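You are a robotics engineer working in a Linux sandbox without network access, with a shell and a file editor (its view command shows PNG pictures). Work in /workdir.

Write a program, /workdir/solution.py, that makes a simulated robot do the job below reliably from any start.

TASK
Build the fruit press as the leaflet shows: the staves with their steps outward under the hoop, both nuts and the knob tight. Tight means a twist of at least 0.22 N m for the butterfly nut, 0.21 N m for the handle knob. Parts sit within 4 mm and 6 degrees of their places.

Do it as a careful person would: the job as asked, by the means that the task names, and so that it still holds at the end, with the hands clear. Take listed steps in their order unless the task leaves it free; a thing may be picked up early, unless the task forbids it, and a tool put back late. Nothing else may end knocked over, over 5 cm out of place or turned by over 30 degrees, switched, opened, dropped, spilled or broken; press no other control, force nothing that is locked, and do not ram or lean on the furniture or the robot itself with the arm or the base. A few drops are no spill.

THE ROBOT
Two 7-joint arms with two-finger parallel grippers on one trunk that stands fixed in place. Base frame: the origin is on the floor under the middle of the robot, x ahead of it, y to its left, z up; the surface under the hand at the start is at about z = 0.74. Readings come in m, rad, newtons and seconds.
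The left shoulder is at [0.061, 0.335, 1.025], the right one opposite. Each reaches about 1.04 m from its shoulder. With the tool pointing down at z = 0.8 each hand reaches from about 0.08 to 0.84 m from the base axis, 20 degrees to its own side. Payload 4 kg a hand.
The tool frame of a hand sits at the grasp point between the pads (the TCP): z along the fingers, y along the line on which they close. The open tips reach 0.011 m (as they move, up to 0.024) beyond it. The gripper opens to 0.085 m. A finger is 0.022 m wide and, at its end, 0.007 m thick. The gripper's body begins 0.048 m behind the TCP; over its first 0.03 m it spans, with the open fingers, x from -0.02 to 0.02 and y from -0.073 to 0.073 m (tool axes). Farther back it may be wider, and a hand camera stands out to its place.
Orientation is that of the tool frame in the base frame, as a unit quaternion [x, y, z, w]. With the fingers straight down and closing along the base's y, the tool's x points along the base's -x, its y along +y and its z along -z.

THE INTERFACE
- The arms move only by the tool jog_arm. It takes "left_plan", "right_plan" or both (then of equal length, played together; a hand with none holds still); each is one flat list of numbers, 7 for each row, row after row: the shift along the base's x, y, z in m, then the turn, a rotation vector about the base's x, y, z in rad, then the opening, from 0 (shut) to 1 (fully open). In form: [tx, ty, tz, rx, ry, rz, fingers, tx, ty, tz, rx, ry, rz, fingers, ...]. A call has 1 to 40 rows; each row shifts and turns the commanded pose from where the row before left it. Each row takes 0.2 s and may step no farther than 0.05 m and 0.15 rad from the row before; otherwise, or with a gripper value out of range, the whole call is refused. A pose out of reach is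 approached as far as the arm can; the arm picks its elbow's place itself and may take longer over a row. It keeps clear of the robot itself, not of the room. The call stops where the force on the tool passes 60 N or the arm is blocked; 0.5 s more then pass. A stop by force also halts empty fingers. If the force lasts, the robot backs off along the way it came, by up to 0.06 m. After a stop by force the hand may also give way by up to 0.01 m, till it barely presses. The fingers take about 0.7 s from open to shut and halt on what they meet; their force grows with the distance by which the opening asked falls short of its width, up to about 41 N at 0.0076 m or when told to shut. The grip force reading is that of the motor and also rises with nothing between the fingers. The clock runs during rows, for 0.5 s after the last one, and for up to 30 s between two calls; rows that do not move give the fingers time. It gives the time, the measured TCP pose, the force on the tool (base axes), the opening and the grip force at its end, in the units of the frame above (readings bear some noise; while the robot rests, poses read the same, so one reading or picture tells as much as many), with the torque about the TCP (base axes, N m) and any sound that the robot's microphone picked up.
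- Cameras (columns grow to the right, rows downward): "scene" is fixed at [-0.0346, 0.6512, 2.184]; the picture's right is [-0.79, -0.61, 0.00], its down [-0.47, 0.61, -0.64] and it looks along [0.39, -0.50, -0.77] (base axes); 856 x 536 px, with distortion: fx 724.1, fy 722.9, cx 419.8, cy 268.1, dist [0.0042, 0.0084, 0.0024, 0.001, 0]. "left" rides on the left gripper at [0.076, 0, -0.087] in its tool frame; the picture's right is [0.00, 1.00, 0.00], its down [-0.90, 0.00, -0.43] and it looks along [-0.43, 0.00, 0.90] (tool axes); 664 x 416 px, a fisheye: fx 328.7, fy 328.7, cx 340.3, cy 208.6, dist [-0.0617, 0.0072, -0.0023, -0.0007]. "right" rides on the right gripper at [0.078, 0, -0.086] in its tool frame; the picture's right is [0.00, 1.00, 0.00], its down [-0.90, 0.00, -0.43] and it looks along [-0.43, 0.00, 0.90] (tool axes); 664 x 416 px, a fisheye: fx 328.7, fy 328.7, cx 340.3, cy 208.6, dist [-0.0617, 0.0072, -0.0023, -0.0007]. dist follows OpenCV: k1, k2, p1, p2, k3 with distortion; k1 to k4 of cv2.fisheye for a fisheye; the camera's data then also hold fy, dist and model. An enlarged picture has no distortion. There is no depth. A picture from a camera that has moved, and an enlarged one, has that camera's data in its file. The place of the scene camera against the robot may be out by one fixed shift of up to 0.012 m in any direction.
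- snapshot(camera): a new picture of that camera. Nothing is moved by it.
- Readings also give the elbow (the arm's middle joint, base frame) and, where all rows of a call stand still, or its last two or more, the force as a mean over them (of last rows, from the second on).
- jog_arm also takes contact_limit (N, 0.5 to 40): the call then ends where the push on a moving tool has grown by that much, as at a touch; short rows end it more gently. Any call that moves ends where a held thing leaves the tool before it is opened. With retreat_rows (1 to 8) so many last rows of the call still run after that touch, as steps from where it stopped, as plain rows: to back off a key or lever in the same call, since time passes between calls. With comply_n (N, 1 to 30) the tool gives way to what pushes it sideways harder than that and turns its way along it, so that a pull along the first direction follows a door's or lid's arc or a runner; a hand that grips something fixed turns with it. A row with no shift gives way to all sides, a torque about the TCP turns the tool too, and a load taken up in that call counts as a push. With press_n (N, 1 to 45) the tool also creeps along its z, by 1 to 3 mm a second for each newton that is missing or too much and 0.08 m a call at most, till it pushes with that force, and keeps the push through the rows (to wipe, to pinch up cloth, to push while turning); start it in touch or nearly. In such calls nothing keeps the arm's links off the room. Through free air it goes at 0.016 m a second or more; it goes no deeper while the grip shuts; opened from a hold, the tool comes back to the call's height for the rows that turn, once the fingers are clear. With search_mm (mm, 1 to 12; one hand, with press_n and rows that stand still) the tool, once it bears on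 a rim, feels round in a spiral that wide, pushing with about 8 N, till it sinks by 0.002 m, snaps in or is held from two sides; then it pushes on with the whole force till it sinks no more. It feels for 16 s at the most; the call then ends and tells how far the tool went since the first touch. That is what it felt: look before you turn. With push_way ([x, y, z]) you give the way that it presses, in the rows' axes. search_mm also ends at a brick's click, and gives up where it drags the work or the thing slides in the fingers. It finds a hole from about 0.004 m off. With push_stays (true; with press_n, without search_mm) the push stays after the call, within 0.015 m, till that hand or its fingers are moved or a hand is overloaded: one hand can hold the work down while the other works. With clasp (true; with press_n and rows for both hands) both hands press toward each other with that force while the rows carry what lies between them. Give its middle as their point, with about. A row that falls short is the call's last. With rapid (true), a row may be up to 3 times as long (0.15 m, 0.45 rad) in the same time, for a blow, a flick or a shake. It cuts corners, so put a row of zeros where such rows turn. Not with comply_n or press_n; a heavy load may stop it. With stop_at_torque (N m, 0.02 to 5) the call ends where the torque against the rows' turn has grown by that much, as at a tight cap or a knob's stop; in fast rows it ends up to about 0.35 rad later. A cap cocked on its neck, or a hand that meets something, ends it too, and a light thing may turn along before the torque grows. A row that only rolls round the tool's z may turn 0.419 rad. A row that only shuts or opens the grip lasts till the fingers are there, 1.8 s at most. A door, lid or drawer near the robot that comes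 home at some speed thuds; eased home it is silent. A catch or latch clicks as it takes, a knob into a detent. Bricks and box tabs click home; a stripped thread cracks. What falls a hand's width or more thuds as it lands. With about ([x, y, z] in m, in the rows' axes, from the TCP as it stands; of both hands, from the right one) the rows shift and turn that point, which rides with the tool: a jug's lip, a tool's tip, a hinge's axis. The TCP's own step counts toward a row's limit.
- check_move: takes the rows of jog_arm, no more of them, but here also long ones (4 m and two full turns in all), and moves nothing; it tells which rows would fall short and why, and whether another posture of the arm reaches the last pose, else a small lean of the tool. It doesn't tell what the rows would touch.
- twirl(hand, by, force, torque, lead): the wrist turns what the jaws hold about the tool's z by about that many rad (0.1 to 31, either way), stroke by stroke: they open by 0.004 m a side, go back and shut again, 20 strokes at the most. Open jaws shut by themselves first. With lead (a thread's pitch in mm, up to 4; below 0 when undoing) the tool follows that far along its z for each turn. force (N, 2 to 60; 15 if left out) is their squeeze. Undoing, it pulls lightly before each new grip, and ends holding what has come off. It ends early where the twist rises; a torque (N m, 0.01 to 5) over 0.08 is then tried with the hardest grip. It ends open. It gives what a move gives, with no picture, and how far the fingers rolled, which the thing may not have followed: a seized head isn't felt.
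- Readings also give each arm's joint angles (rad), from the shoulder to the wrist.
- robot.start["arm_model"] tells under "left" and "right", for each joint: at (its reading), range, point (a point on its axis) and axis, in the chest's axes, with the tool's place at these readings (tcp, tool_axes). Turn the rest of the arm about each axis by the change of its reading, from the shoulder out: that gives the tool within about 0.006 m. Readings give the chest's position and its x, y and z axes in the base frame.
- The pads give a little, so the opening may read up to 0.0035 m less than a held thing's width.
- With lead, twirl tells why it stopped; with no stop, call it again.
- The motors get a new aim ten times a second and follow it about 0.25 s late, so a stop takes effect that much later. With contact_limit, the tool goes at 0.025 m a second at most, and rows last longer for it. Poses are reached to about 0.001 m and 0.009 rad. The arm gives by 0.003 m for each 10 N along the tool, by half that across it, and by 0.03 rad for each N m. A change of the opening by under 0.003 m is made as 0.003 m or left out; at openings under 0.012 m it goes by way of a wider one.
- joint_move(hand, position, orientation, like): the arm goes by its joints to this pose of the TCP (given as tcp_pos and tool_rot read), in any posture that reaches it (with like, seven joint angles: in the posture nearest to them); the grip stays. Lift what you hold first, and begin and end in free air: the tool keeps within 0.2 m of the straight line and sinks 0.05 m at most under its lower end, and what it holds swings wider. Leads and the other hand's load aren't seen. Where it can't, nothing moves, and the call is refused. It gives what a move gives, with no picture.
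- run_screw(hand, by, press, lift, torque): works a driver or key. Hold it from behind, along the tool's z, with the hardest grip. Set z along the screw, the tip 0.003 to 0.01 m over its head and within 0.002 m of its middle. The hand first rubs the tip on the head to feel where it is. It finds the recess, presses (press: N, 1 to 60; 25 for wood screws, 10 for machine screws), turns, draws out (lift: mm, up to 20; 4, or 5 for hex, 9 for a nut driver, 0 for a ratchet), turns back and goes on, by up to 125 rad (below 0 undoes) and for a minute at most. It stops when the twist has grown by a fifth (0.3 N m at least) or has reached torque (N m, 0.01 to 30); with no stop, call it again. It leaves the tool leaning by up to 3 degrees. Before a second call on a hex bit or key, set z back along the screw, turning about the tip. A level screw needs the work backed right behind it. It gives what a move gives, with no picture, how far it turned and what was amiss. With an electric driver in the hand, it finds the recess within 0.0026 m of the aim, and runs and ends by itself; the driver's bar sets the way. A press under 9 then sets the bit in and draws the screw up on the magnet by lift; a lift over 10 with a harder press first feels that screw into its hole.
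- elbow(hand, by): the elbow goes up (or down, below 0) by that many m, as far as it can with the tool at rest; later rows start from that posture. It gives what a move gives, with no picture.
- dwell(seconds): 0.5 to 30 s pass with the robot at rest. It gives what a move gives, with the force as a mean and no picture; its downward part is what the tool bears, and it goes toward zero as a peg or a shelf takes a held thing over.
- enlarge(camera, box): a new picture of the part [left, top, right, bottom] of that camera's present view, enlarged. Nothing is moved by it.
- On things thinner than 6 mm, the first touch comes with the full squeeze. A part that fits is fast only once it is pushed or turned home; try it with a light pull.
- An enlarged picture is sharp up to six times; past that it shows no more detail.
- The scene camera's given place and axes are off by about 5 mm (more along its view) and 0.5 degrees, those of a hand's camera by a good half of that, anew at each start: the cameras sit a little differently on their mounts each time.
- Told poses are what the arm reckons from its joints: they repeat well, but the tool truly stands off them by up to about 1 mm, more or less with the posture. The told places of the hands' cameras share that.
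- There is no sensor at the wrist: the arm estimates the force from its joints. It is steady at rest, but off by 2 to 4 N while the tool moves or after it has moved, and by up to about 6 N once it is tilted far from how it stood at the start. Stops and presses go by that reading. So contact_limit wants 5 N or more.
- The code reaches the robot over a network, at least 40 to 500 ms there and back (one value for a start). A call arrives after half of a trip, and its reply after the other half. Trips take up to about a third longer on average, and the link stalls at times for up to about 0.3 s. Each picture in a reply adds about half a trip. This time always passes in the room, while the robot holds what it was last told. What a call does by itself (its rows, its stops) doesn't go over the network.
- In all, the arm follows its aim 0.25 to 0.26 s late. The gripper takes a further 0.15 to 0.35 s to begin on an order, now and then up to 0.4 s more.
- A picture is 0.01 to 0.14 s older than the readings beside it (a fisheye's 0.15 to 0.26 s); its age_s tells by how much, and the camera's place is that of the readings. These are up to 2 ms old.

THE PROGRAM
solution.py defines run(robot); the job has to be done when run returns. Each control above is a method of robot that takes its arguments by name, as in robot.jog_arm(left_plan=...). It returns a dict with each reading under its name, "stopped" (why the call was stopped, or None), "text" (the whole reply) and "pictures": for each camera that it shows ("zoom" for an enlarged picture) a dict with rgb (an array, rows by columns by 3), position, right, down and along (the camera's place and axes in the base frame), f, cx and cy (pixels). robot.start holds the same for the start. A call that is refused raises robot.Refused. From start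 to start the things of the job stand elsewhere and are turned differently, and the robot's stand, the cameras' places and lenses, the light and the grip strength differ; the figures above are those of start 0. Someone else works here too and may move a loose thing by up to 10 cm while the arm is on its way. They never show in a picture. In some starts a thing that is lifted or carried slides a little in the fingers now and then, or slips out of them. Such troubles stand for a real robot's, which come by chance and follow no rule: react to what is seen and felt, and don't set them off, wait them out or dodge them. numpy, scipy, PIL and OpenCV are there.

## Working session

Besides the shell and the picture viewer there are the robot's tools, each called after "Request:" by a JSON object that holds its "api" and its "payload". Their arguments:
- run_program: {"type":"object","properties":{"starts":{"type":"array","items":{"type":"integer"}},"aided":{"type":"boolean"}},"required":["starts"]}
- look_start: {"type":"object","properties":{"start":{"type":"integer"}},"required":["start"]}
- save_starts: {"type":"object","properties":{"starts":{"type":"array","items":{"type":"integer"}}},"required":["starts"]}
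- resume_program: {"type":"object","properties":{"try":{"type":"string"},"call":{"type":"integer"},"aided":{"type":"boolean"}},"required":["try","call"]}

Start 0 reads:
time: 0.0
left_tcp_pos: [0.5379, 0.0749, 1.0144]
left_tool_rot: [0.0, 1.0, 0.0, 0.0]
left_contact_force: [0.0, 0.0, 0.0]
left_moment: [0.0, 0.0, 0.0]
left_width: 0.0852
left_gripper_force: 0.1
left_joint angles: [0.278, 0.621, -0.412, 1.141, 0.239, 1.424, 2.487]
left_elbow: [0.295, 0.2689, 1.3679]
right_tcp_pos: [0.4862, -0.396, 1.0426]
right_tool_rot: [0.0, 1.0, 0.0, 0.001]
right_contact_force: [0.0, 0.0, 0.0]
right_moment: [0.0, 0.0, 0.0]
right_width: 0.0852
right_gripper_force: 0.0
right_joint angles: [0.506, 0.396, 0.972, 1.532, -0.332, 1.388, -2.649]
right_elbow: [0.2102, -0.2561, 1.4111]
chest position: [0.0, 0.0002, 1.0247]
chest axes: [[1.0, 0.0, 0.0], [0.0, 1.0, 0.0], [0.0, 0.0, 1.0]]
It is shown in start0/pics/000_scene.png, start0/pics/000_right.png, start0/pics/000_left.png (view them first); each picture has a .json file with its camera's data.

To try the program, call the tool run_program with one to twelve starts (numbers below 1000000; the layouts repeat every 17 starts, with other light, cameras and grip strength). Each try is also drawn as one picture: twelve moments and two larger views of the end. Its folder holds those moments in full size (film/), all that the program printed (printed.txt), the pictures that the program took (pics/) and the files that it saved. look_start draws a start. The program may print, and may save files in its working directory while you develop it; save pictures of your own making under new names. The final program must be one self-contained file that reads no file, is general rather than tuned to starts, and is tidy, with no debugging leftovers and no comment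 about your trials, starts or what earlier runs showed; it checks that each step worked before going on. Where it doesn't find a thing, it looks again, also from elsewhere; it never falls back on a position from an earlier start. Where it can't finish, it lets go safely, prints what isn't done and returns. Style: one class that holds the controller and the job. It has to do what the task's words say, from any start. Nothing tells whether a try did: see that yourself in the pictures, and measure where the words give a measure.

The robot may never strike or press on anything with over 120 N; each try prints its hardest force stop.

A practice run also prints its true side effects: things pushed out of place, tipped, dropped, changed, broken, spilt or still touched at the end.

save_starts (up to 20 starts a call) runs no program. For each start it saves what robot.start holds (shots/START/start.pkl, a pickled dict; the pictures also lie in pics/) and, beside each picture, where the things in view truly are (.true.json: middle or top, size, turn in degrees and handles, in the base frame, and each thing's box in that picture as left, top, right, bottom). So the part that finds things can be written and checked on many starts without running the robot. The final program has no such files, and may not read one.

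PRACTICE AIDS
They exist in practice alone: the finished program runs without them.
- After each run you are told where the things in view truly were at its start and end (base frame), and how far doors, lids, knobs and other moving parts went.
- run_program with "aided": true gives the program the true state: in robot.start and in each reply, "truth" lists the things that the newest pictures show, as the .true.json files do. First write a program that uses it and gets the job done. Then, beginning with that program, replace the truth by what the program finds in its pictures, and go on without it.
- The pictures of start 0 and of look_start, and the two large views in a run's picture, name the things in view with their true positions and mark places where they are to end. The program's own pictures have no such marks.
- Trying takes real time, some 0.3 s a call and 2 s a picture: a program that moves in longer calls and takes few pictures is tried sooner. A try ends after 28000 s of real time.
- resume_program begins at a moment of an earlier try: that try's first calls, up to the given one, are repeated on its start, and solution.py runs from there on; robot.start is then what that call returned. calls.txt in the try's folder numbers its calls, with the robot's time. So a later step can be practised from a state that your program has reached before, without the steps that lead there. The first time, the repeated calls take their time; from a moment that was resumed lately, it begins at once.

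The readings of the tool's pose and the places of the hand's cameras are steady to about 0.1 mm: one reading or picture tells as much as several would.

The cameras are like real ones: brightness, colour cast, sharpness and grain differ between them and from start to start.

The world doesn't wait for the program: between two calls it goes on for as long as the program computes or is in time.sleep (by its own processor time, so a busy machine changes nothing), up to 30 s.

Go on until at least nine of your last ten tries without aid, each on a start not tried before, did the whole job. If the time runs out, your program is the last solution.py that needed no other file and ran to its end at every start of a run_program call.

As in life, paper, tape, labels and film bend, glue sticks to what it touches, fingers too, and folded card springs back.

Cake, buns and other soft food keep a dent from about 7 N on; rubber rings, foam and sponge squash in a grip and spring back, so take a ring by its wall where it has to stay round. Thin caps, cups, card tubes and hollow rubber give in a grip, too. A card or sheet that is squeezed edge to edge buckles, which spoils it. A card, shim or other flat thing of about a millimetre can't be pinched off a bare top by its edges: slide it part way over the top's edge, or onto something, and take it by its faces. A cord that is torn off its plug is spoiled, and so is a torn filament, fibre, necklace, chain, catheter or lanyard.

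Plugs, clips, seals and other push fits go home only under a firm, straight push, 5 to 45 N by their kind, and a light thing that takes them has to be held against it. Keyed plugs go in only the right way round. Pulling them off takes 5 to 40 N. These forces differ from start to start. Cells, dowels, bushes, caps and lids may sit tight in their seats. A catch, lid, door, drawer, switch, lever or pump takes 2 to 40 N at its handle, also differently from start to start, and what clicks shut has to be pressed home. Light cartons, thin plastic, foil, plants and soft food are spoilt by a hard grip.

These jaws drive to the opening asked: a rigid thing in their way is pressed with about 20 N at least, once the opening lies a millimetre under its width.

```bash
cd /workdir; ls -laR . | head -50; cat start0/pics/*.json; nproc; free -g; python3 -c "import sys; print(sys.version)"; pip list 2>/dev/null
```

```text
.:
total 16
drwxr-xr-x  4 agent agent 4096 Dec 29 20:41 .
drwxr-xr-x 22 root  root  4096 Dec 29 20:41 ..
drwxr-xr-x  2 agent agent 4096 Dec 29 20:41 pics
drwxr-xr-x  3 agent agent 4096 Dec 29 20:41 start0

./pics:
total 8
drwxr-xr-x 2 agent agent 4096 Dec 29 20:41 .
drwxr-xr-x 4 agent agent 4096 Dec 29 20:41 ..

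./start0:
total 12
drwxr-xr-x 3 agent agent 4096 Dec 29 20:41 .
drwxr-xr-x 4 agent agent 4096 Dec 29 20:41 ..
drwxr-xr-x 2 agent agent 4096 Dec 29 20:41 pics

./start0/pics:
total 1480
drwxr-xr-x 2 agent agent   4096 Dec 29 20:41 .
drwxr-xr-x 3 agent agent   4096 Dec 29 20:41 ..
-rw-r--r-- 1 agent agent    273 Jan  1  1970 000_left.json
-rw-r--r-- 1 agent agent 425094 Jan  1  1970 000_left.png
-rw-r--r-- 1 agent agent    273 Jan  1  1970 000_right.json
-rw-r--r-- 1 agent agent 402846 Jan  1  1970 000_right.png
-rw-r--r-- 1 agent agent    274 Jan  1  1970 000_scene.json
-rw-r--r-- 1 agent agent 663402 Jan  1  1970 000_scene.png
{"position": [0.4616, 0.0752, 1.1004], "right": [0.0009, 1.0, 0.0017], "down": [0.9029, -0.0015, 0.4297], "along": [0.4297, 0.0011, -0.9029], "f": 328.7, "cx": 340.3, "cy": 208.6, "fy": 328.7, "dist": [-0.0617, 0.0072, -0.0023, -0.0007], "model": "fisheye", "age_s": 0.233}{"position": [0.4081, -0.3963, 1.128], "right": [0.0006, 1.0, 0.0005], "down": [0.9022, -0.0007, 0.4312], "along": [0.4312, 0.0002, -0.9023], "f": 328.7, "cx": 340.3, "cy": 208.6, "fy": 328.7, "dist": [-0.0617, 0.0072, -0.0023, -0.0007], "model": "fisheye", "age_s": 0.219}{"position": [-0.0346, 0.6512, 2.184], "right": [-0.7891, -0.6143, 0.0], "down": [-0.4742, 0.6091, -0.6357], "along": [0.3905, -0.5016, -0.772], "f": 724.1, "cx": 419.8, "cy": 268.1, "fy": 722.9, "dist": [0.0042, 0.0084, 0.0024, 0.001, 0], "model": "radial", "age_s": 0.029}2
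               total        used        free      shared  buff/cache   available
Mem:               3           0           3           0           0           3
Swap:              0           0           0
3.13.15 (main, Aug  5 2026, 12:25:43) [GCC 15.3.0]
```

View /workdir/start0/pics/000_scene.png

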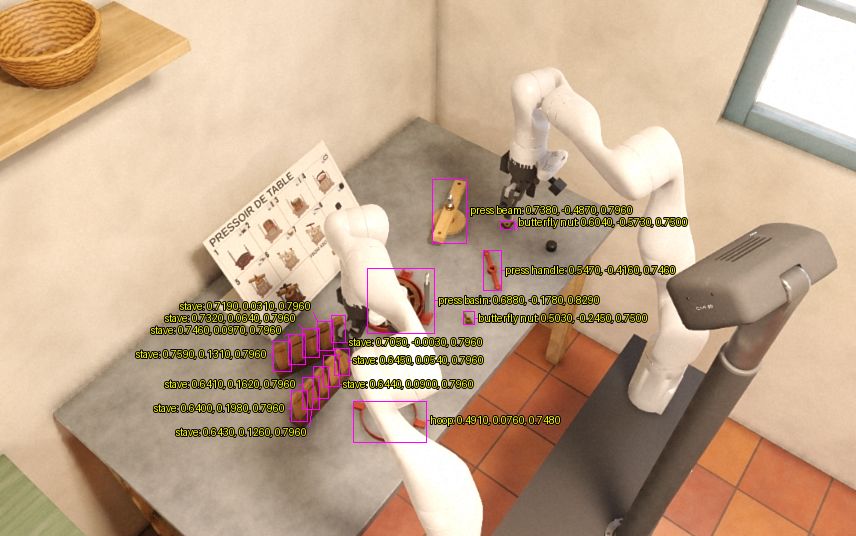

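View /workdir/start0/pics/000_right.png

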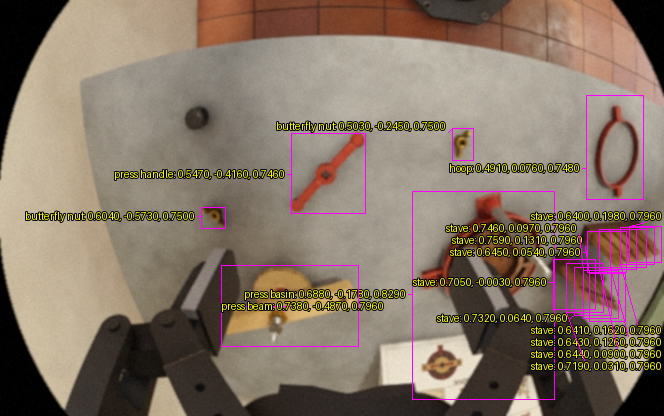

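View /workdir/start0/pics/000_left.png

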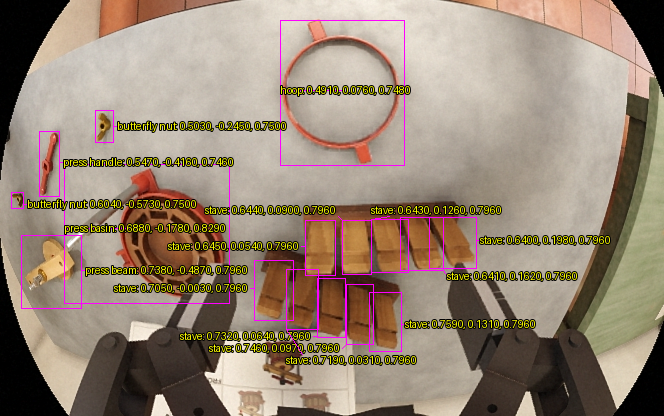

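Request:
{"api": "save_starts", "payload": {"starts": [0,1,2,3,4,5,6,7,8,9,10,11,12,13,14,15,16]}}

```text
shots/0: start.pkl, pics/000_scene.true.json, pics/000_right.true.json, pics/000_left.true.json
shots/1: start.pkl, pics/000_scene.true.json, pics/000_right.true.json, pics/000_left.true.json
shots/2: start.pkl, pics/000_scene.true.json, pics/000_right.true.json, pics/000_left.true.json
shots/3: start.pkl, pics/000_scene.true.json, pics/000_right.true.json, pics/000_left.true.json
shots/4: start.pkl, pics/000_scene.true.json, pics/000_right.true.json, pics/000_left.true.json
shots/5: start.pkl, pics/000_scene.true.json, pics/000_right.true.json, pics/000_left.true.json
shots/6: start.pkl, pics/000_scene.true.json, pics/000_right.true.json, pics/000_left.true.json
shots/7: start.pkl, pics/000_scene.true.json, pics/000_right.true.json, pics/000_left.true.json
shots/8: start.pkl, pics/000_scene.true.json, pics/000_right.true.json, pics/000_left.true.json
shots/9: start.pkl, pics/000_scene.true.json, pics/000_right.true.json, pics/000_left.true.json
shots/10: start.pkl, pics/000_scene.true.json, pics/000_right.true.json, pics/000_left.true.json
shots/11: start.pkl, pics/000_scene.true.json, pics/000_right.true.json, pics/000_left.true.json
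shots/12: start.pkl, pics/000_scene.true.json, pics/000_right.true.json, pics/000_left.true.json
shots/13: start.pkl, pics/000_scene.true.json, pics/000_right.true.json, pics/000_left.true.json
shots/14: start.pkl, pics/000_scene.true.json, pics/000_right.true.json, pics/000_left.true.json
shots/15: start.pkl, pics/000_scene.true.json, pics/000_right.true.json, pics/000_left.true.json
shots/16: start.pkl, pics/000_scene.true.json, pics/000_right.true.json, pics/000_left.true.json
```

```bash
cd /workdir; ls -R shots/0; cat shots/0/pics/000_scene.true.json; echo; python3 -c "
import pickle
d=pickle.load(open('shots/0/start.pkl','rb'))
for k,v in d.items():
    if k=='pictures':
        for c,p in v.items(): print(c,{kk:(vv.shape if kk=='rgb' else vv) for kk,vv in p.items()})
    else: print(k,':',v)
"; python3 -c "import numpy, scipy, cv2, PIL; print(numpy.__version__, scipy.__version__, cv2.__version__, PIL.__version__)"; python3 -c "import matplotlib" ; python3 -c "import mujoco"; which gcc
```

```text
shots/0:
pics
start.pkl

shots/0/pics:
000_left.json
000_left.png
000_left.true.json
000_right.json
000_right.png
000_right.true.json
000_scene.json
000_scene.png
000_scene.true.json
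{"time_s": 0.0, "things": [{"name": "press basin", "centre": [0.688, -0.178, 0.829], "size": [0.224, 0.203, 0.178], "yaw": 15.0, "tilt": 0, "foot_top_z": [0.74, 0.918], "box": [367, 268, 434, 333]}, {"name": "stave", "centre": [0.64, 0.198, 0.796], "size": [0.028, 0.011, 0.102], "yaw": 92.0, "tilt": 0, "foot_top_z": [0.745, 0.847], "box": [291, 390, 307, 421]}, {"name": "stave", "centre": [0.641, 0.162, 0.796], "size": [0.028, 0.011, 0.102], "yaw": 92.0, "tilt": 0, "foot_top_z": [0.745, 0.847], "box": [302, 377, 319, 409]}, {"name": "stave", "centre": [0.643, 0.126, 0.796], "size": [0.028, 0.011, 0.102], "yaw": 92.0, "tilt": 0, "foot_top_z": [0.745, 0.847], "box": [313, 366, 328, 398]}, {"name": "stave", "centre": [0.644, 0.09, 0.796], "size": [0.028, 0.011, 0.102], "yaw": 92.0, "tilt": 0, "foot_top_z": [0.745, 0.847], "box": [323, 355, 339, 386]}, {"name": "stave", "centre": [0.645, 0.054, 0.796], "size": [0.028, 0.011, 0.102], "yaw": 92.0, "tilt": 0, "foot_top_z": [0.745, 0.847], "box": [334, 348, 349, 375]}, {"name": "stave", "centre": [0.759, 0.131, 0.796], "size": [0.028, 0.011, 0.102], "yaw": 68.0, "tilt": 0, "foot_top_z": [0.745, 0.847], "box": [273, 341, 291, 371]}, {"name": "stave", "centre": [0.746, 0.097, 0.796], "size": [0.028, 0.011, 0.102], "yaw": 68.0, "tilt": 0, "foot_top_z": [0.745, 0.847], "box": [288, 334, 305, 364]}, {"name": "stave", "centre": [0.732, 0.064, 0.796], "size": [0.028, 0.011, 0.102], "yaw": 68.0, "tilt": 0, "foot_top_z": [0.745, 0.847], "box": [302, 328, 319, 357]}, {"name": "stave", "centre": [0.719, 0.031, 0.796], "size": [0.028, 0.011, 0.102], "yaw": 68.0, "tilt": 0, "foot_top_z": [0.745, 0.847], "box": [317, 321, 333, 350]}, {"name": "stave", "centre": [0.705, -0.003, 0.796], "size": [0.028, 0.011, 0.102], "yaw": 68.0, "tilt": 0, "foot_top_z":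 [0.745, 0.847], "box": [331, 315, 345, 342]}, {"name": "hoop", "centre": [0.491, 0.076, 0.748], "size": [0.124, 0.168, 0.016], "yaw": 110.0, "tilt": 0, "foot_top_z": [0.74, 0.756], "box": [353, 401, 426, 442]}, {"name": "press beam", "centre": [0.738, -0.487, 0.796], "size": [0.224, 0.092, 0.112], "yaw": 110.0, "tilt": 0, "foot_top_z": [0.74, 0.852], "box": [432, 179, 466, 243]}, {"name": "press handle", "centre": [0.547, -0.416, 0.746], "size": [0.134, 0.026, 0.012], "yaw": 138.0, "tilt": 0, "foot_top_z": [0.74, 0.752], "box": [483, 250, 501, 290]}, {"name": "butterfly nut", "centre": [0.503, -0.245, 0.75], "size": [0.038, 0.018, 0.021], "yaw": -18.0, "tilt": 0, "foot_top_z": [0.74, 0.761], "box": [463, 311, 474, 324]}, {"name": "butterfly nut", "centre": [0.604, -0.573, 0.75], "size": [0.038, 0.018, 0.021], "yaw": -132.0, "tilt": 0, "foot_top_z": [0.74, 0.761], "box": [500, 221, 514, 229]}]}
stopped : None
text : time: 0.0
left_tcp_pos: [0.5379, 0.0749, 1.0144]
left_tool_rot: [0.0, 1.0, 0.0, 0.0]
left_contact_force: [0.0, 0.0, 0.0]
left_moment: [0.0, 0.0, 0.0]
left_width: 0.0852
left_gripper_force: 0.1
left_joint angles: [0.278, 0.621, -0.412, 1.141, 0.239, 1.424, 2.487]
left_elbow: [0.295, 0.2689, 1.3679]
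right_tcp_pos: [0.4862, -0.396, 1.0426]
right_tool_rot: [0.0, 1.0, 0.0, 0.001]
right_contact_force: [0.0, 0.0, 0.0]
right_moment: [0.0, 0.0, 0.0]
right_width: 0.0852
right_gripper_force: 0.0
right_joint angles: [0.506, 0.396, 0.972, 1.532, -0.332, 1.388, -2.649]
right_elbow: [0.2102, -0.2561, 1.4111]
chest position: [0.0, 0.0002, 1.0247]
chest axes: [[1.0, 0.0, 0.0], [0.0, 1.0, 0.0], [0.0, 0.0, 1.0]]
time : 0.0
left_tcp_pos : [0.5379, 0.0749, 1.0144]
left_tool_rot : [0.0, 1.0, 0.0, 0.0]
left_contact_force : [0.0, 0.0, 0.0]
left_moment : [0.0, 0.0, 0.0]
left_width : 0.0852
left_gripper_force : 0.1
left_joint angles : [0.278, 0.621, -0.412, 1.141, 0.239, 1.424, 2.487]
left_elbow : [0.295, 0.2689, 1.3679]
right_tcp_pos : [0.4862, -0.396, 1.0426]
right_tool_rot : [0.0, 1.0, 0.0, 0.001]
right_contact_force : [0.0, 0.0, 0.0]
right_moment : [0.0, 0.0, 0.0]
right_width : 0.0852
right_gripper_force : 0.0
right_joint angles : [0.506, 0.396, 0.972, 1.532, -0.332, 1.388, -2.649]
right_elbow : [0.2102, -0.2561, 1.4111]
chest position : [0.0, 0.0002, 1.0247]
chest axes : [[1.0, 0.0, 0.0], [0.0, 1.0, 0.0], [0.0, 0.0, 1.0]]
scene {'position': array([-0.0346,  0.6512,  2.184 ]), 'right': array([-0.7891, -0.6143,  0.    ]), 'down': array([-0.4742,  0.6091, -0.6357]), 'along': array([ 0.3905, -0.5016, -0.772 ]), 'f': 724.1, 'cx': 419.8, 'cy': 268.1, 'fy': 722.9, 'dist': array([0.0042, 0.0084, 0.0024, 0.001 , 0.    ]), 'model': 'radial', 'age_s': 0.029, 'rgb': (536, 856, 3)}
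right {'position': array([ 0.4081, -0.3963,  1.128 ]), 'right': array([6.e-04, 1.e+00, 5.e-04]), 'down': array([ 9.022e-01, -7.000e-04,  4.312e-01]), 'along': array([ 4.312e-01,  2.000e-04, -9.023e-01]), 'f': 328.7, 'cx': 340.3, 'cy': 208.6, 'fy': 328.7, 'dist': array([-0.0617,  0.0072, -0.0023, -0.0007]), 'model': 'fisheye', 'age_s': 0.219, 'rgb': (416, 664, 3)}
left {'position': array([0.4616, 0.0752, 1.1004]), 'right': array([9.0e-04, 1.0e+00, 1.7e-03]), 'down': array([ 0.9029, -0.0015,  0.4297]), 'along': array([ 0.4297,  0.0011, -0.9029]), 'f': 328.7, 'cx': 340.3, 'cy': 208.6, 'fy': 328.7, 'dist': array([-0.0617,  0.0072, -0.0023, -0.0007]), 'model': 'fisheye', 'age_s': 0.233, 'rgb': (416, 664, 3)}
arm_model : {'left': {'at': [0.27716, 0.62151, -0.41277, 1.14127, 0.23876, 1.42454, 2.48692], 'range': [[-3.05433, 3.05433], [-2.19911, 2.19911], [-3.05433, 3.05433], [0.03491, 2.53073], [-3.05433, 3.05433], [-2.04204, 2.04204], [-3.05433, 3.05433]], 'point': [[0.06, 0.33, -0.1284], [0.0615, 0.3352, 0.0], [0.181, 0.3078, 0.171], [0.2952, 0.2692, 0.3436], [0.4552, 0.1386, 0.3146], [0.5382, 0.0747, 0.2991], [0.5381, 0.0747, 0.1316]], 'axis': [[0.0, 0.0, -1.0], [0.2736, 0.9618, 0.0], [0.56, -0.1593, 0.813], [0.5643, 0.7919, -0.2335], [0.7847, -0.6023, -0.1463], [0.609, 0.7932, 0.0005], [-0.0001, 0.0008, -1.0]], 'slides': [False, False, False, False, False, False, False], 'tcp': [0.5381, 0.0748, -0.0104], 'tool_axes': [[-1.0, 0.0001, 0.0001], [0.0001, 1.0, 0.0008], [-0.0001, 0.0008, -1.0]]}, 'right': {'at': [0.5058, 0.39636, 0.97285, 1.53205, -0.33091, 1.38701, -2.64993], 'range': [[-3.05433, 3.05433], [-2.19911, 2.19911], [-3.05433, 3.05433], [0.03491, 2.53073], [-3.05433, 3.05433], [-2.04204, 2.04204], [-3.05433, 3.05433]], 'point': [[0.06, -0.33, -0.1284], [0.0626, -0.3347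, 0.0], [0.1367, -0.3009, 0.1941], [0.2103, -0.2561, 0.3861], [0.3935, -0.3473, 0.3463], [0.4855, -0.3963, 0.3271], [0.4858, -0.3962, 0.1596]], 'axis': [[0.0, 0.0, 1.0], [-0.4845, 0.8748, 0.0], [-0.3377, -0.187, -0.9225], [0.3943, 0.8618, -0.319], [-0.8671, 0.4639, 0.1814], [0.4718, 0.8817, 0.0004], [-0.0015, 0.0003, 1.0]], 'slides': [False, False, False, False, False, False, False], 'tcp': [0.486, -0.3962, 0.0176], 'tool_axes': [[-1.0, -0.0003, -0.0015], [-0.0003, 1.0, -0.0003], [0.0015, -0.0003, -1.0]]}}
2.3.5 1.16.1 4.12.0 12.3.0Traceback (most recent call last):
  File "<string>", line 1, in <module>
    import matplotlib
ModuleNotFoundError: No module named 'matplotlib'
which: no gcc in (/usr/local/sbin:/usr/local/bin:/usr/sbin:/usr/bin:/sbin:/bin)
```

```bash
cd /workdir; python3 -c "
import json,glob
for s in range(17):
    t=json.load(open(f'shots/{s}/pics/000_scene.true.json'))['things']
    print('---',s)
    st=[x for x in t if x['name']=='stave']
    print('  staves',len(st),[(x['centre'][0],x['centre'][1],x['yaw']) for x in st], st[0]['size'], st[0]['foot_top_z'])
    for x in t:
        if x['name']!='stave': print('  ',x['name'],x['centre'],x['size'],x['yaw'],x['foot_top_z'])
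"; python3 -c "
from PIL import Image
W,H=856,536
im=Image.new('RGB',(W*2,H*3))
for i,s in enumerate([1,2,3,4,5,6]):
    im.paste(Image.open(f'/workdir/shots/{s}/pics/000_scene.png'),((i%2)*W,(i//2)*H))
im.save('/tmp/a.png')
"
```

```text
--- 0
  staves 10 [(0.64, 0.198, 92.0), (0.641, 0.162, 92.0), (0.643, 0.126, 92.0), (0.644, 0.09, 92.0), (0.645, 0.054, 92.0), (0.759, 0.131, 68.0), (0.746, 0.097, 68.0), (0.732, 0.064, 68.0), (0.719, 0.031, 68.0), (0.705, -0.003, 68.0)] [0.028, 0.011, 0.102] [0.745, 0.847]
   press basin [0.688, -0.178, 0.829] [0.224, 0.203, 0.178] 15.0 [0.74, 0.918]
   hoop [0.491, 0.076, 0.748] [0.124, 0.168, 0.016] 110.0 [0.74, 0.756]
   press beam [0.738, -0.487, 0.796] [0.224, 0.092, 0.112] 110.0 [0.74, 0.852]
   press handle [0.547, -0.416, 0.746] [0.134, 0.026, 0.012] 138.0 [0.74, 0.752]
   butterfly nut [0.503, -0.245, 0.75] [0.038, 0.018, 0.021] -18.0 [0.74, 0.761]
   butterfly nut [0.604, -0.573, 0.75] [0.038, 0.018, 0.021] -132.0 [0.74, 0.761]
--- 1
  staves 10 [(0.614, 0.176, 94.0), (0.617, 0.14, 94.0), (0.619, 0.105, 94.0), (0.621, 0.069, 94.0), (0.624, 0.033, 94.0), (0.713, 0.171, 113.0), (0.727, 0.138, 113.0), (0.741, 0.104, 113.0), (0.755, 0.071, 113.0), (0.769, 0.038, 113.0)] [0.028, 0.011, 0.102] [0.745, 0.847]
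   press basin [0.677, -0.136, 0.829] [0.224, 0.203, 0.178] -8.0 [0.74, 0.918]
   hoop [0.484, 0.174, 0.748] [0.124, 0.168, 0.016] -150.0 [0.74, 0.756]
   press beam [0.718, -0.392, 0.796] [0.224, 0.092, 0.112] 89.0 [0.74, 0.852]
   press handle [0.502, -0.171, 0.746] [0.134, 0.026, 0.012] 82.0 [0.74, 0.752]
   butterfly nut [0.425, -0.342, 0.75] [0.038, 0.018, 0.021] 77.0 [0.74, 0.761]
   butterfly nut [0.534, -0.443, 0.75] [0.038, 0.018, 0.021] -80.0 [0.74, 0.761]
--- 2
  staves 10 [(0.642, 0.247, 83.0), (0.638, 0.211, 83.0), (0.634, 0.175, 83.0), (0.629, 0.14, 83.0), (0.625, 0.104, 83.0), (0.726, 0.242, 93.0), (0.728, 0.206, 93.0), (0.73, 0.17, 93.0), (0.732, 0.134, 93.0), (0.734, 0.098, 93.0)] [0.028, 0.011, 0.102] [0.745, 0.847]
   press basin [0.61, -0.085, 0.829] [0.224, 0.203, 0.178] 161.0 [0.74, 0.918]
   hoop [0.496, 0.15, 0.748] [0.124, 0.168, 0.016] -93.0 [0.74, 0.756]
   press beam [0.717, -0.399, 0.796] [0.224, 0.092, 0.112] -101.0 [0.74, 0.852]
   press handle [0.55, -0.433, 0.746] [0.134, 0.026, 0.012] 140.0 [0.74, 0.752]
   butterfly nut [0.435, -0.468, 0.75] [0.038, 0.018, 0.021] -147.0 [0.74, 0.761]
   butterfly nut [0.43, -0.113, 0.75] [0.038, 0.018, 0.021] 34.0 [0.74, 0.761]
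--- 3
  staves 10 [(0.581, 0.186, 88.0), (0.58, 0.15, 88.0), (0.579, 0.114, 88.0), (0.577, 0.078, 88.0), (0.576, 0.042, 88.0), (0.648, 0.209, 122.0), (0.667, 0.179, 122.0), (0.686, 0.149, 122.0), (0.705, 0.118, 122.0), (0.725, 0.088, 122.0)] [0.028, 0.011, 0.102] [0.745, 0.847]
   press basin [0.633, -0.13, 0.829] [0.224, 0.203, 0.178] 101.0 [0.74, 0.918]
   hoop [0.444, 0.144, 0.748] [0.124, 0.168, 0.016] -90.0 [0.74, 0.756]
   press beam [0.603, -0.445, 0.796] [0.224, 0.092, 0.112] 102.0 [0.74, 0.852]
   press handle [0.438, -0.482, 0.746] [0.134, 0.026, 0.012] 22.0 [0.74, 0.752]
   butterfly nut [0.434, -0.402, 0.75] [0.038, 0.018, 0.021] -76.0 [0.74, 0.761]
   butterfly nut [0.373, -0.085, 0.75] [0.038, 0.018, 0.021] -63.0 [0.74, 0.761]
--- 4
  staves 10 [(0.561, 0.411, 90.0), (0.562, 0.375, 90.0), (0.562, 0.339, 90.0), (0.562, 0.303, 90.0), (0.562, 0.267, 90.0), (0.655, 0.353, 128.0), (0.678, 0.325, 128.0), (0.7, 0.297, 128.0), (0.722, 0.269, 128.0), (0.745, 0.24, 128.0)] [0.028, 0.011, 0.102] [0.745, 0.847]
   press basin [0.611, 0.045, 0.829] [0.224, 0.203, 0.178] -1.0 [0.74, 0.918]
   hoop [0.443, 0.286, 0.748] [0.124, 0.168, 0.016] -20.0 [0.74, 0.756]
   press beam [0.621, -0.237, 0.796] [0.224, 0.092, 0.112] -80.0 [0.74, 0.852]
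   press handle [0.827, -0.183, 0.746] [0.134, 0.026, 0.012] 125.0 [0.74, 0.752]
   butterfly nut [0.478, -0.401, 0.75] [0.038, 0.018, 0.021] 39.0 [0.74, 0.761]
   butterfly nut [0.477, -0.099, 0.75] [0.038, 0.018, 0.021] -151.0 [0.74, 0.761]
--- 5
  staves 10 [(0.576, 0.418, 93.0), (0.577, 0.382, 93.0), (0.579, 0.346, 93.0), (0.581, 0.31, 93.0), (0.582, 0.274, 93.0), (0.693, 0.357, 83.0), (0.689, 0.321, 83.0), (0.685, 0.285, 83.0), (0.68, 0.25, 83.0), (0.676, 0.214, 83.0)] [0.028, 0.011, 0.102] [0.745, 0.847]
   press basin [0.514, 0.08, 0.829] [0.224, 0.203, 0.178] 177.0 [0.74, 0.918]
   hoop [0.424, 0.345, 0.748] [0.124, 0.168, 0.016] -43.0 [0.74, 0.756]
   press beam [0.695, -0.204, 0.796] [0.224, 0.092, 0.112] -80.0 [0.74, 0.852]
   press handle [0.515, -0.225, 0.746] [0.134, 0.026, 0.012] 93.0 [0.74, 0.752]
   butterfly nut [0.41, -0.323, 0.75] [0.038, 0.018, 0.021] 52.0 [0.74, 0.761]
   butterfly nut [0.458, -0.134, 0.75] [0.038, 0.018, 0.021] 122.0 [0.74, 0.761]
--- 6
  staves 10 [(0.638, 0.301, 86.0), (0.636, 0.265, 86.0), (0.633, 0.229, 86.0), (0.63, 0.193, 86.0), (0.628, 0.157, 86.0), (0.765, 0.306, 82.0), (0.76, 0.27, 82.0), (0.755, 0.234, 82.0), (0.75, 0.199, 82.0), (0.745, 0.163, 82.0)] [0.028, 0.011, 0.102] [0.745, 0.847]
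   press basin [0.652, -0.012, 0.829] [0.224, 0.203, 0.178] 166.0 [0.74, 0.918]
   hoop [0.518, 0.277, 0.748] [0.124, 0.168, 0.016] -171.0 [0.74, 0.756]
   press beam [0.663, -0.281, 0.796] [0.224, 0.092, 0.112] 81.0 [0.74, 0.852]
   press handle [0.465, -0.266, 0.746] [0.134, 0.026, 0.012] 77.0 [0.74, 0.752]
   butterfly nut [0.522, -0.195, 0.75] [0.038, 0.018, 0.021] -82.0 [0.74, 0.761]
   butterfly nut [0.542, -0.436, 0.75] [0.038, 0.018, 0.021] 115.0 [0.74, 0.761]
--- 7
  staves 10 [(0.62, 0.311, 95.0), (0.622, 0.275, 95.0), (0.625, 0.24, 95.0), (0.628, 0.204, 95.0), (0.631, 0.168, 95.0), (0.72, 0.292, 81.0), (0.714, 0.257, 81.0), (0.708, 0.221, 81.0), (0.703, 0.186, 81.0), (0.697, 0.15, 81.0)] [0.028, 0.011, 0.102] [0.745, 0.847]
   press basin [0.577, -0.015, 0.829] [0.224, 0.203, 0.178] -93.0 [0.74, 0.918]
   hoop [0.507, 0.219, 0.748] [0.124, 0.168, 0.016] 171.0 [0.74, 0.756]
   press beam [0.751, -0.341, 0.796] [0.224, 0.092, 0.112] -77.0 [0.74, 0.852]
   press handle [0.573, -0.223, 0.746] [0.134, 0.026, 0.012] -110.0 [0.74, 0.752]
   butterfly nut [0.437, -0.164, 0.75] [0.038, 0.018, 0.021] -68.0 [0.74, 0.761]
   butterfly nut [0.564, -0.324, 0.75] [0.038, 0.018, 0.021] 166.0 [0.74, 0.761]
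--- 8
  staves 10 [(0.555, 0.18, 87.0), (0.553, 0.144, 87.0), (0.551, 0.108, 87.0), (0.549, 0.072, 87.0), (0.547, 0.036, 87.0), (0.685, 0.168, 72.0), (0.674, 0.134, 72.0), (0.663, 0.1, 72.0), (0.652, 0.065, 72.0), (0.641, 0.031, 72.0)] [0.028, 0.011, 0.102] [0.745, 0.847]
   press basin [0.534, -0.129, 0.829] [0.224, 0.203, 0.178] -180.0 [0.74, 0.918]
   hoop [0.433, 0.127, 0.748] [0.124, 0.168, 0.016] -14.0 [0.74, 0.756]
   press beam [0.626, -0.428, 0.796] [0.224, 0.092, 0.112] 71.0 [0.74, 0.852]
   press handle [0.423, -0.305, 0.746] [0.134, 0.026, 0.012] -28.0 [0.74, 0.752]
   butterfly nut [0.385, -0.421, 0.75] [0.038, 0.018, 0.021] 175.0 [0.74, 0.761]
   butterfly nut [0.483, -0.405, 0.75] [0.038, 0.018, 0.021] 86.0 [0.74, 0.761]
--- 9
  staves 10 [(0.529, 0.337, 91.0), (0.529, 0.301, 91.0), (0.53, 0.265, 91.0), (0.531, 0.229, 91.0), (0.532, 0.193, 91.0), (0.701, 0.324, 78.0), (0.694, 0.289, 78.0), (0.686, 0.254, 78.0), (0.679, 0.219, 78.0), (0.671, 0.184, 78.0)] [0.028, 0.011, 0.102] [0.745, 0.847]
   press basin [0.489, -0.012, 0.829] [0.224, 0.203, 0.178] -98.0 [0.74, 0.918]
   hoop [0.413, 0.252, 0.748] [0.124, 0.168, 0.016] 169.0 [0.74, 0.756]
   press beam [0.728, -0.322, 0.796] [0.224, 0.092, 0.112] -149.0 [0.74, 0.852]
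   press handle [0.665, -0.022, 0.746] [0.134, 0.026, 0.012] -119.0 [0.74, 0.752]
   butterfly nut [0.481, -0.255, 0.75] [0.038, 0.018, 0.021] -37.0 [0.74, 0.761]
   butterfly nut [0.447, -0.197, 0.75] [0.038, 0.018, 0.021] -146.0 [0.74, 0.761]
--- 10
  staves 10 [(0.575, 0.373, 90.0), (0.575, 0.337, 90.0), (0.575, 0.301, 90.0), (0.575, 0.265, 90.0), (0.574, 0.229, 90.0), (0.744, 0.34, 65.0), (0.729, 0.307, 65.0), (0.714, 0.274, 65.0), (0.699, 0.242, 65.0), (0.683, 0.209, 65.0)] [0.028, 0.011, 0.102] [0.745, 0.847]
   press basin [0.636, -0.042, 0.829] [0.224, 0.203, 0.178] -42.0 [0.74, 0.918]
   hoop [0.454, 0.349, 0.748] [0.124, 0.168, 0.016] 163.0 [0.74, 0.756]
   press beam [0.809, -0.333, 0.796] [0.224, 0.092, 0.112] 24.0 [0.74, 0.852]
   press handle [0.65, -0.337, 0.746] [0.134, 0.026, 0.012] 94.0 [0.74, 0.752]
   butterfly nut [0.417, -0.047, 0.75] [0.038, 0.018, 0.021] 57.0 [0.74, 0.761]
   butterfly nut [0.41, -0.275, 0.75] [0.038, 0.018, 0.021] -159.0 [0.74, 0.761]
--- 11
  staves 10 [(0.567, 0.21, 93.0), (0.569, 0.174, 93.0), (0.57, 0.138, 93.0), (0.572, 0.102, 93.0), (0.574, 0.066, 93.0), (0.689, 0.272, 73.0), (0.678, 0.238, 73.0), (0.668, 0.203, 73.0), (0.658, 0.169, 73.0), (0.648, 0.134, 73.0)] [0.028, 0.011, 0.102] [0.745, 0.847]
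   press basin [0.627, -0.104, 0.829] [0.224, 0.203, 0.178] 94.0 [0.74, 0.918]
   hoop [0.432, 0.207, 0.748] [0.124, 0.168, 0.016] -82.0 [0.74, 0.756]
   press beam [0.547, -0.454, 0.796] [0.224, 0.092, 0.112] 57.0 [0.74, 0.852]
   press handle [0.423, -0.244, 0.746] [0.134, 0.026, 0.012] 88.0 [0.74, 0.752]
   butterfly nut [0.38, -0.148, 0.75] [0.038, 0.018, 0.021] 168.0 [0.74, 0.761]
   butterfly nut [0.738, -0.333, 0.75] [0.038, 0.018, 0.021] -96.0 [0.74, 0.761]
--- 12
  staves 10 [(0.584, 0.376, 84.0), (0.58, 0.34, 84.0), (0.577, 0.305, 84.0), (0.573, 0.269, 84.0), (0.569, 0.233, 84.0), (0.649, 0.419, 92.0), (0.651, 0.383, 92.0), (0.652, 0.347, 92.0), (0.653, 0.311, 92.0), (0.654, 0.275, 92.0)] [0.028, 0.011, 0.102] [0.745, 0.847]
   press basin [0.629, 0.022, 0.829] [0.224, 0.203, 0.178] 3.0 [0.74, 0.918]
   hoop [0.422, 0.339, 0.748] [0.124, 0.168, 0.016] 134.0 [0.74, 0.756]
   press beam [0.648, -0.247, 0.796] [0.224, 0.092, 0.112] -94.0 [0.74, 0.852]
   press handle [0.513, -0.333, 0.746] [0.134, 0.026, 0.012] 104.0 [0.74, 0.752]
   butterfly nut [0.405, 0.119, 0.75] [0.038, 0.018, 0.021] 96.0 [0.74, 0.761]
   butterfly nut [0.477, -0.138, 0.75] [0.038, 0.018, 0.021] -90.0 [0.74, 0.761]
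--- 13
  staves 10 [(0.69, 0.355, 73.0), (0.68, 0.321, 73.0), (0.669, 0.286, 73.0), (0.659, 0.252, 73.0), (0.649, 0.217, 73.0), (0.753, 0.318, 88.0), (0.752, 0.282, 88.0), (0.75, 0.246, 88.0), (0.748, 0.21, 88.0), (0.747, 0.174, 88.0)] [0.028, 0.011, 0.102] [0.745, 0.847]
   press basin [0.656, 0.001, 0.829] [0.224, 0.203, 0.178] 8.0 [0.74, 0.918]
   hoop [0.524, 0.303, 0.748] [0.124, 0.168, 0.016] -160.0 [0.74, 0.756]
   press beam [0.779, -0.317, 0.796] [0.224, 0.092, 0.112] 104.0 [0.74, 0.852]
   press handle [0.477, -0.103, 0.746] [0.134, 0.026, 0.012] -113.0 [0.74, 0.752]
   butterfly nut [0.485, 0.034, 0.75] [0.038, 0.018, 0.021] 124.0 [0.74, 0.761]
   butterfly nut [0.664, -0.193, 0.75] [0.038, 0.018, 0.021] 22.0 [0.74, 0.761]
--- 14
  staves 10 [(0.516, 0.259, 68.0), (0.502, 0.225, 68.0), (0.488, 0.192, 68.0), (0.475, 0.159, 68.0), (0.461, 0.125, 68.0), (0.595, 0.284, 90.0), (0.595, 0.248, 90.0), (0.595, 0.212, 90.0), (0.595, 0.176, 90.0), (0.594, 0.14, 90.0)] [0.028, 0.011, 0.102] [0.745, 0.847]
   press basin [0.446, -0.074, 0.829] [0.224, 0.203, 0.178] 128.0 [0.74, 0.918]
   hoop [0.714, 0.006, 0.748] [0.124, 0.168, 0.016] -169.0 [0.74, 0.756]
   press beam [0.717, -0.305, 0.796] [0.224, 0.092, 0.112] 98.0 [0.74, 0.852]
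   press handle [0.541, -0.369, 0.746] [0.134, 0.026, 0.012] -65.0 [0.74, 0.752]
   butterfly nut [0.394, -0.311, 0.75] [0.038, 0.018, 0.021] 158.0 [0.74, 0.761]
   butterfly nut [0.635, -0.149, 0.75] [0.038, 0.018, 0.021] -12.0 [0.74, 0.761]
--- 15
  staves 10 [(0.629, 0.318, 87.0), (0.627, 0.282, 87.0), (0.625, 0.246, 87.0), (0.623, 0.21, 87.0), (0.62, 0.174, 87.0), (0.705, 0.353, 95.0), (0.708, 0.317, 95.0), (0.711, 0.281, 95.0), (0.714, 0.245, 95.0), (0.717, 0.21, 95.0)] [0.028, 0.011, 0.102] [0.745, 0.847]
   press basin [0.6, -0.011, 0.829] [0.224, 0.203, 0.178] -119.0 [0.74, 0.918]
   hoop [0.481, 0.271, 0.748] [0.124, 0.168, 0.016] -50.0 [0.74, 0.756]
   press beam [0.685, -0.283, 0.796] [0.224, 0.092, 0.112] 7.0 [0.74, 0.852]
   press handle [0.416, -0.29, 0.746] [0.134, 0.026, 0.012] 90.0 [0.74, 0.752]
   butterfly nut [0.473, -0.418, 0.75] [0.038, 0.018, 0.021] -84.0 [0.74, 0.761]
   butterfly nut [0.417, 0.094, 0.75] [0.038, 0.018, 0.021] 120.0 [0.74, 0.761]
--- 16
  staves 10 [(0.584, 0.294, 89.0), (0.584, 0.258, 89.0), (0.583, 0.222, 89.0), (0.583, 0.186, 89.0), (0.582, 0.15, 89.0), (0.669, 0.253, 87.0), (0.667, 0.217, 87.0), (0.665, 0.181, 87.0), (0.663, 0.145, 87.0), (0.661, 0.109, 87.0)] [0.028, 0.011, 0.102] [0.745, 0.847]
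   press basin [0.455, -0.052, 0.829] [0.224, 0.203, 0.178] 83.0 [0.74, 0.918]
   hoop [0.437, 0.2, 0.748] [0.124, 0.168, 0.016] 114.0 [0.74, 0.756]
   press beam [0.729, -0.364, 0.796] [0.224, 0.092, 0.112] -160.0 [0.74, 0.852]
   press handle [0.518, -0.326, 0.746] [0.134, 0.026, 0.012] -94.0 [0.74, 0.752]
   butterfly nut [0.702, -0.045, 0.75] [0.038, 0.018, 0.021] 137.0 [0.74, 0.761]
   butterfly nut [0.46, -0.246, 0.75] [0.038, 0.018, 0.021] 104.0 [0.74, 0.761]
```

View /tmp/a.png

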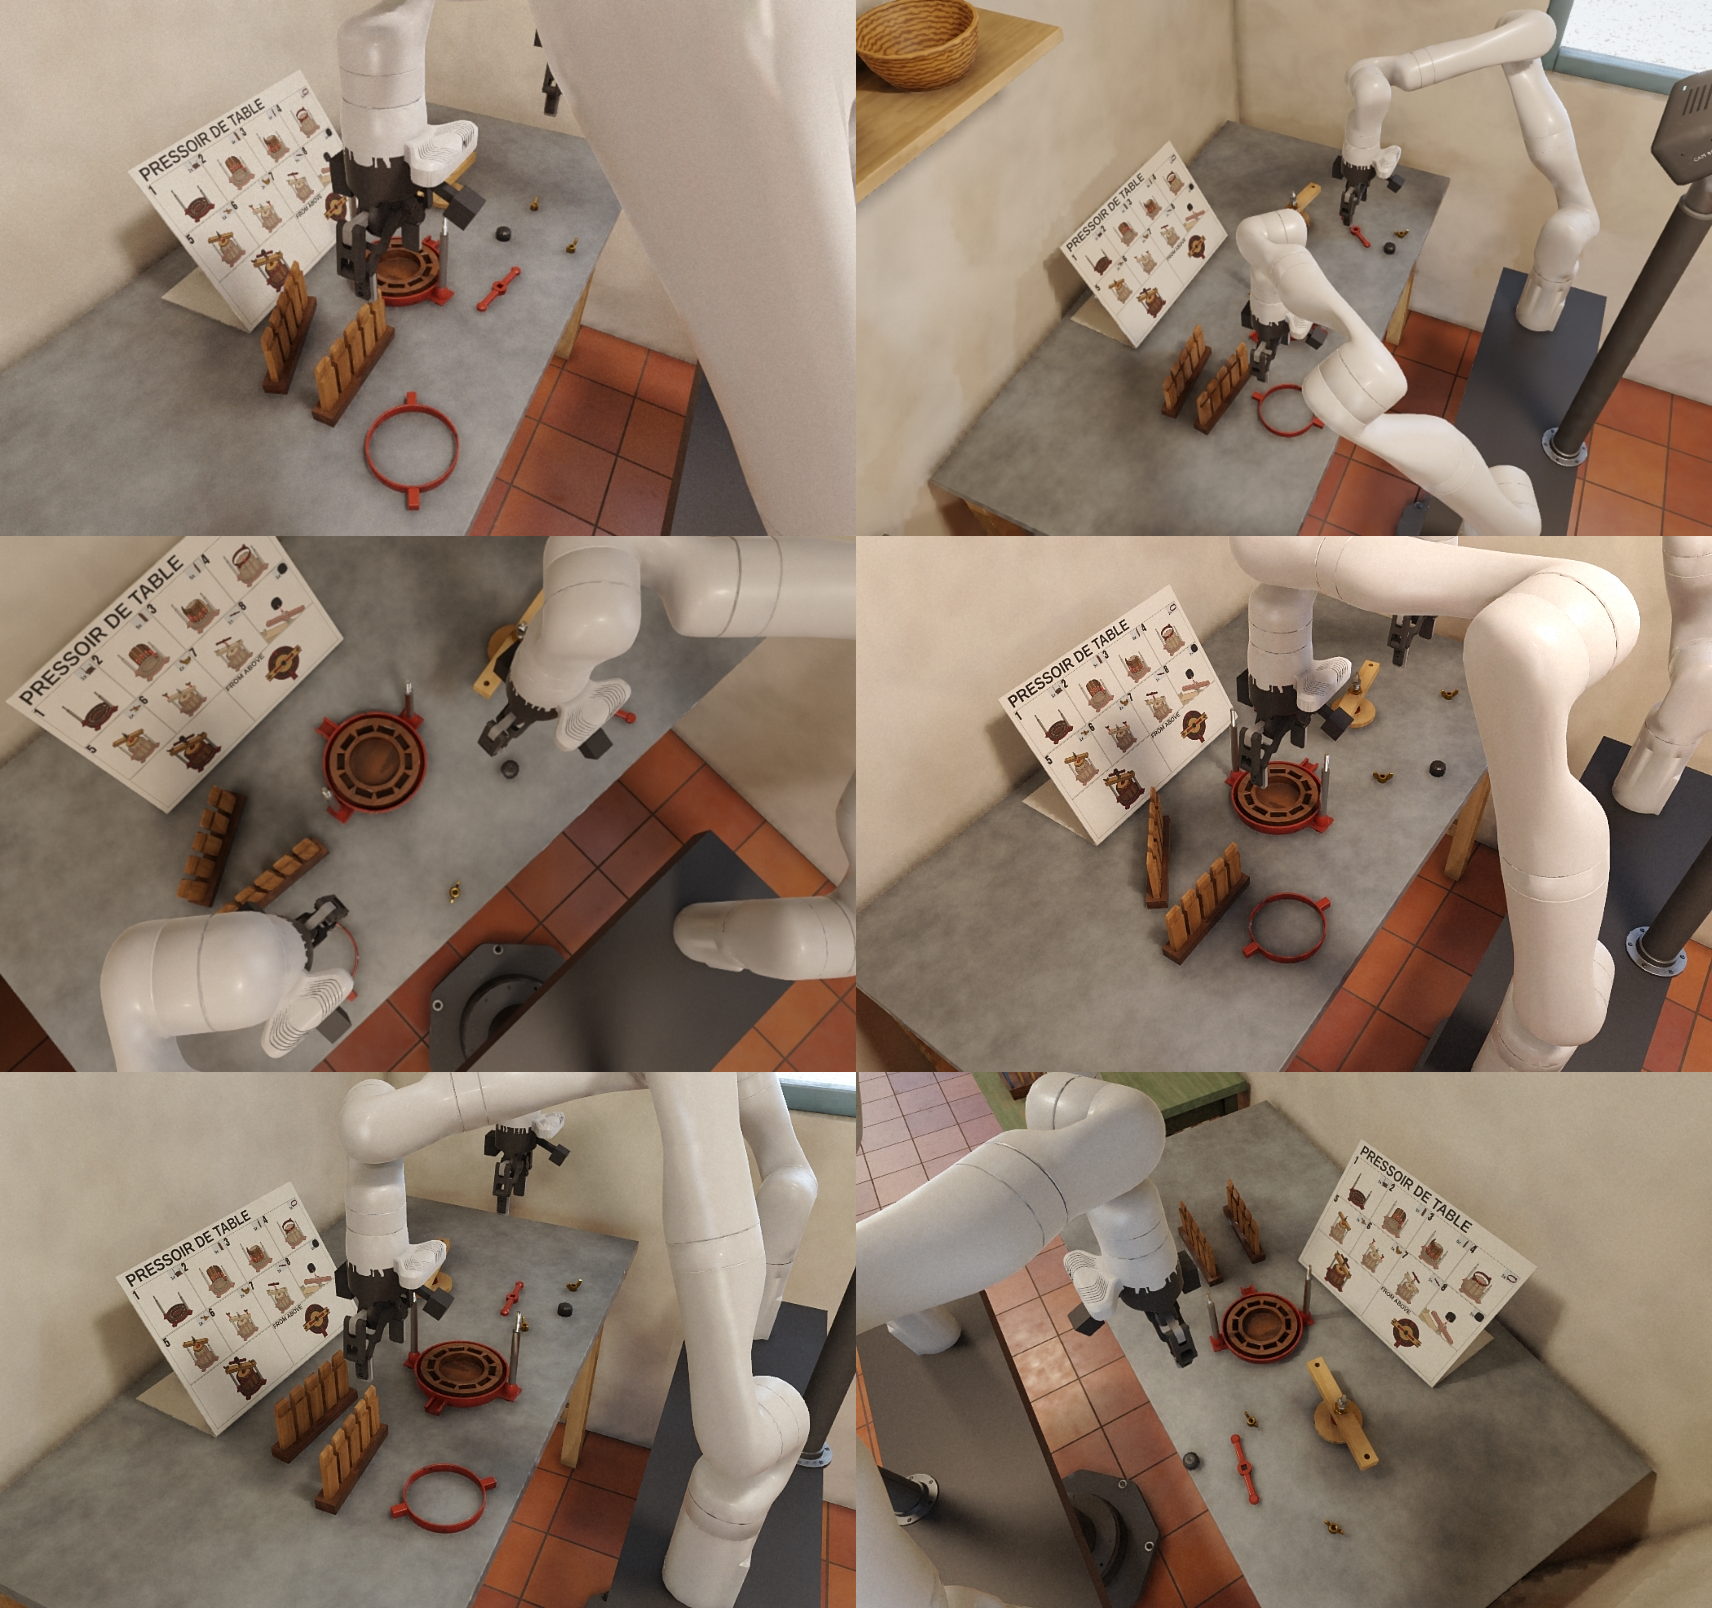

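```bash
cd /workdir; cat > solution.py <<'EOF'
import numpy as np
from PIL import Image
def run(robot):
    def z(name, cam, box):
        r = robot.enlarge(camera=cam, box=box)
        p = r["pictures"]["zoom"]
        print(name, {k:(v.shape if k=='rgb' else v) for k,v in p.items()})
        Image.fromarray(p["rgb"]).save(name+".png")
        return r
    r=z("leaf_all","scene",[0,0,360,290])
    print(r["text"])
    z("leaf_a","scene",[10,100,170,220])
    z("leaf_b","scene",[100,30,260,150])
    z("leaf_c","scene",[190,0,350,120])
    z("leaf_d","scene",[190,60,350,180])
    z("leaf_e","scene",[90,130,250,270])
    z("basin","scene",[290,135,460,300])
    z("racks","scene",[160,235,340,385])
EOF
```

```text
(no output)
```

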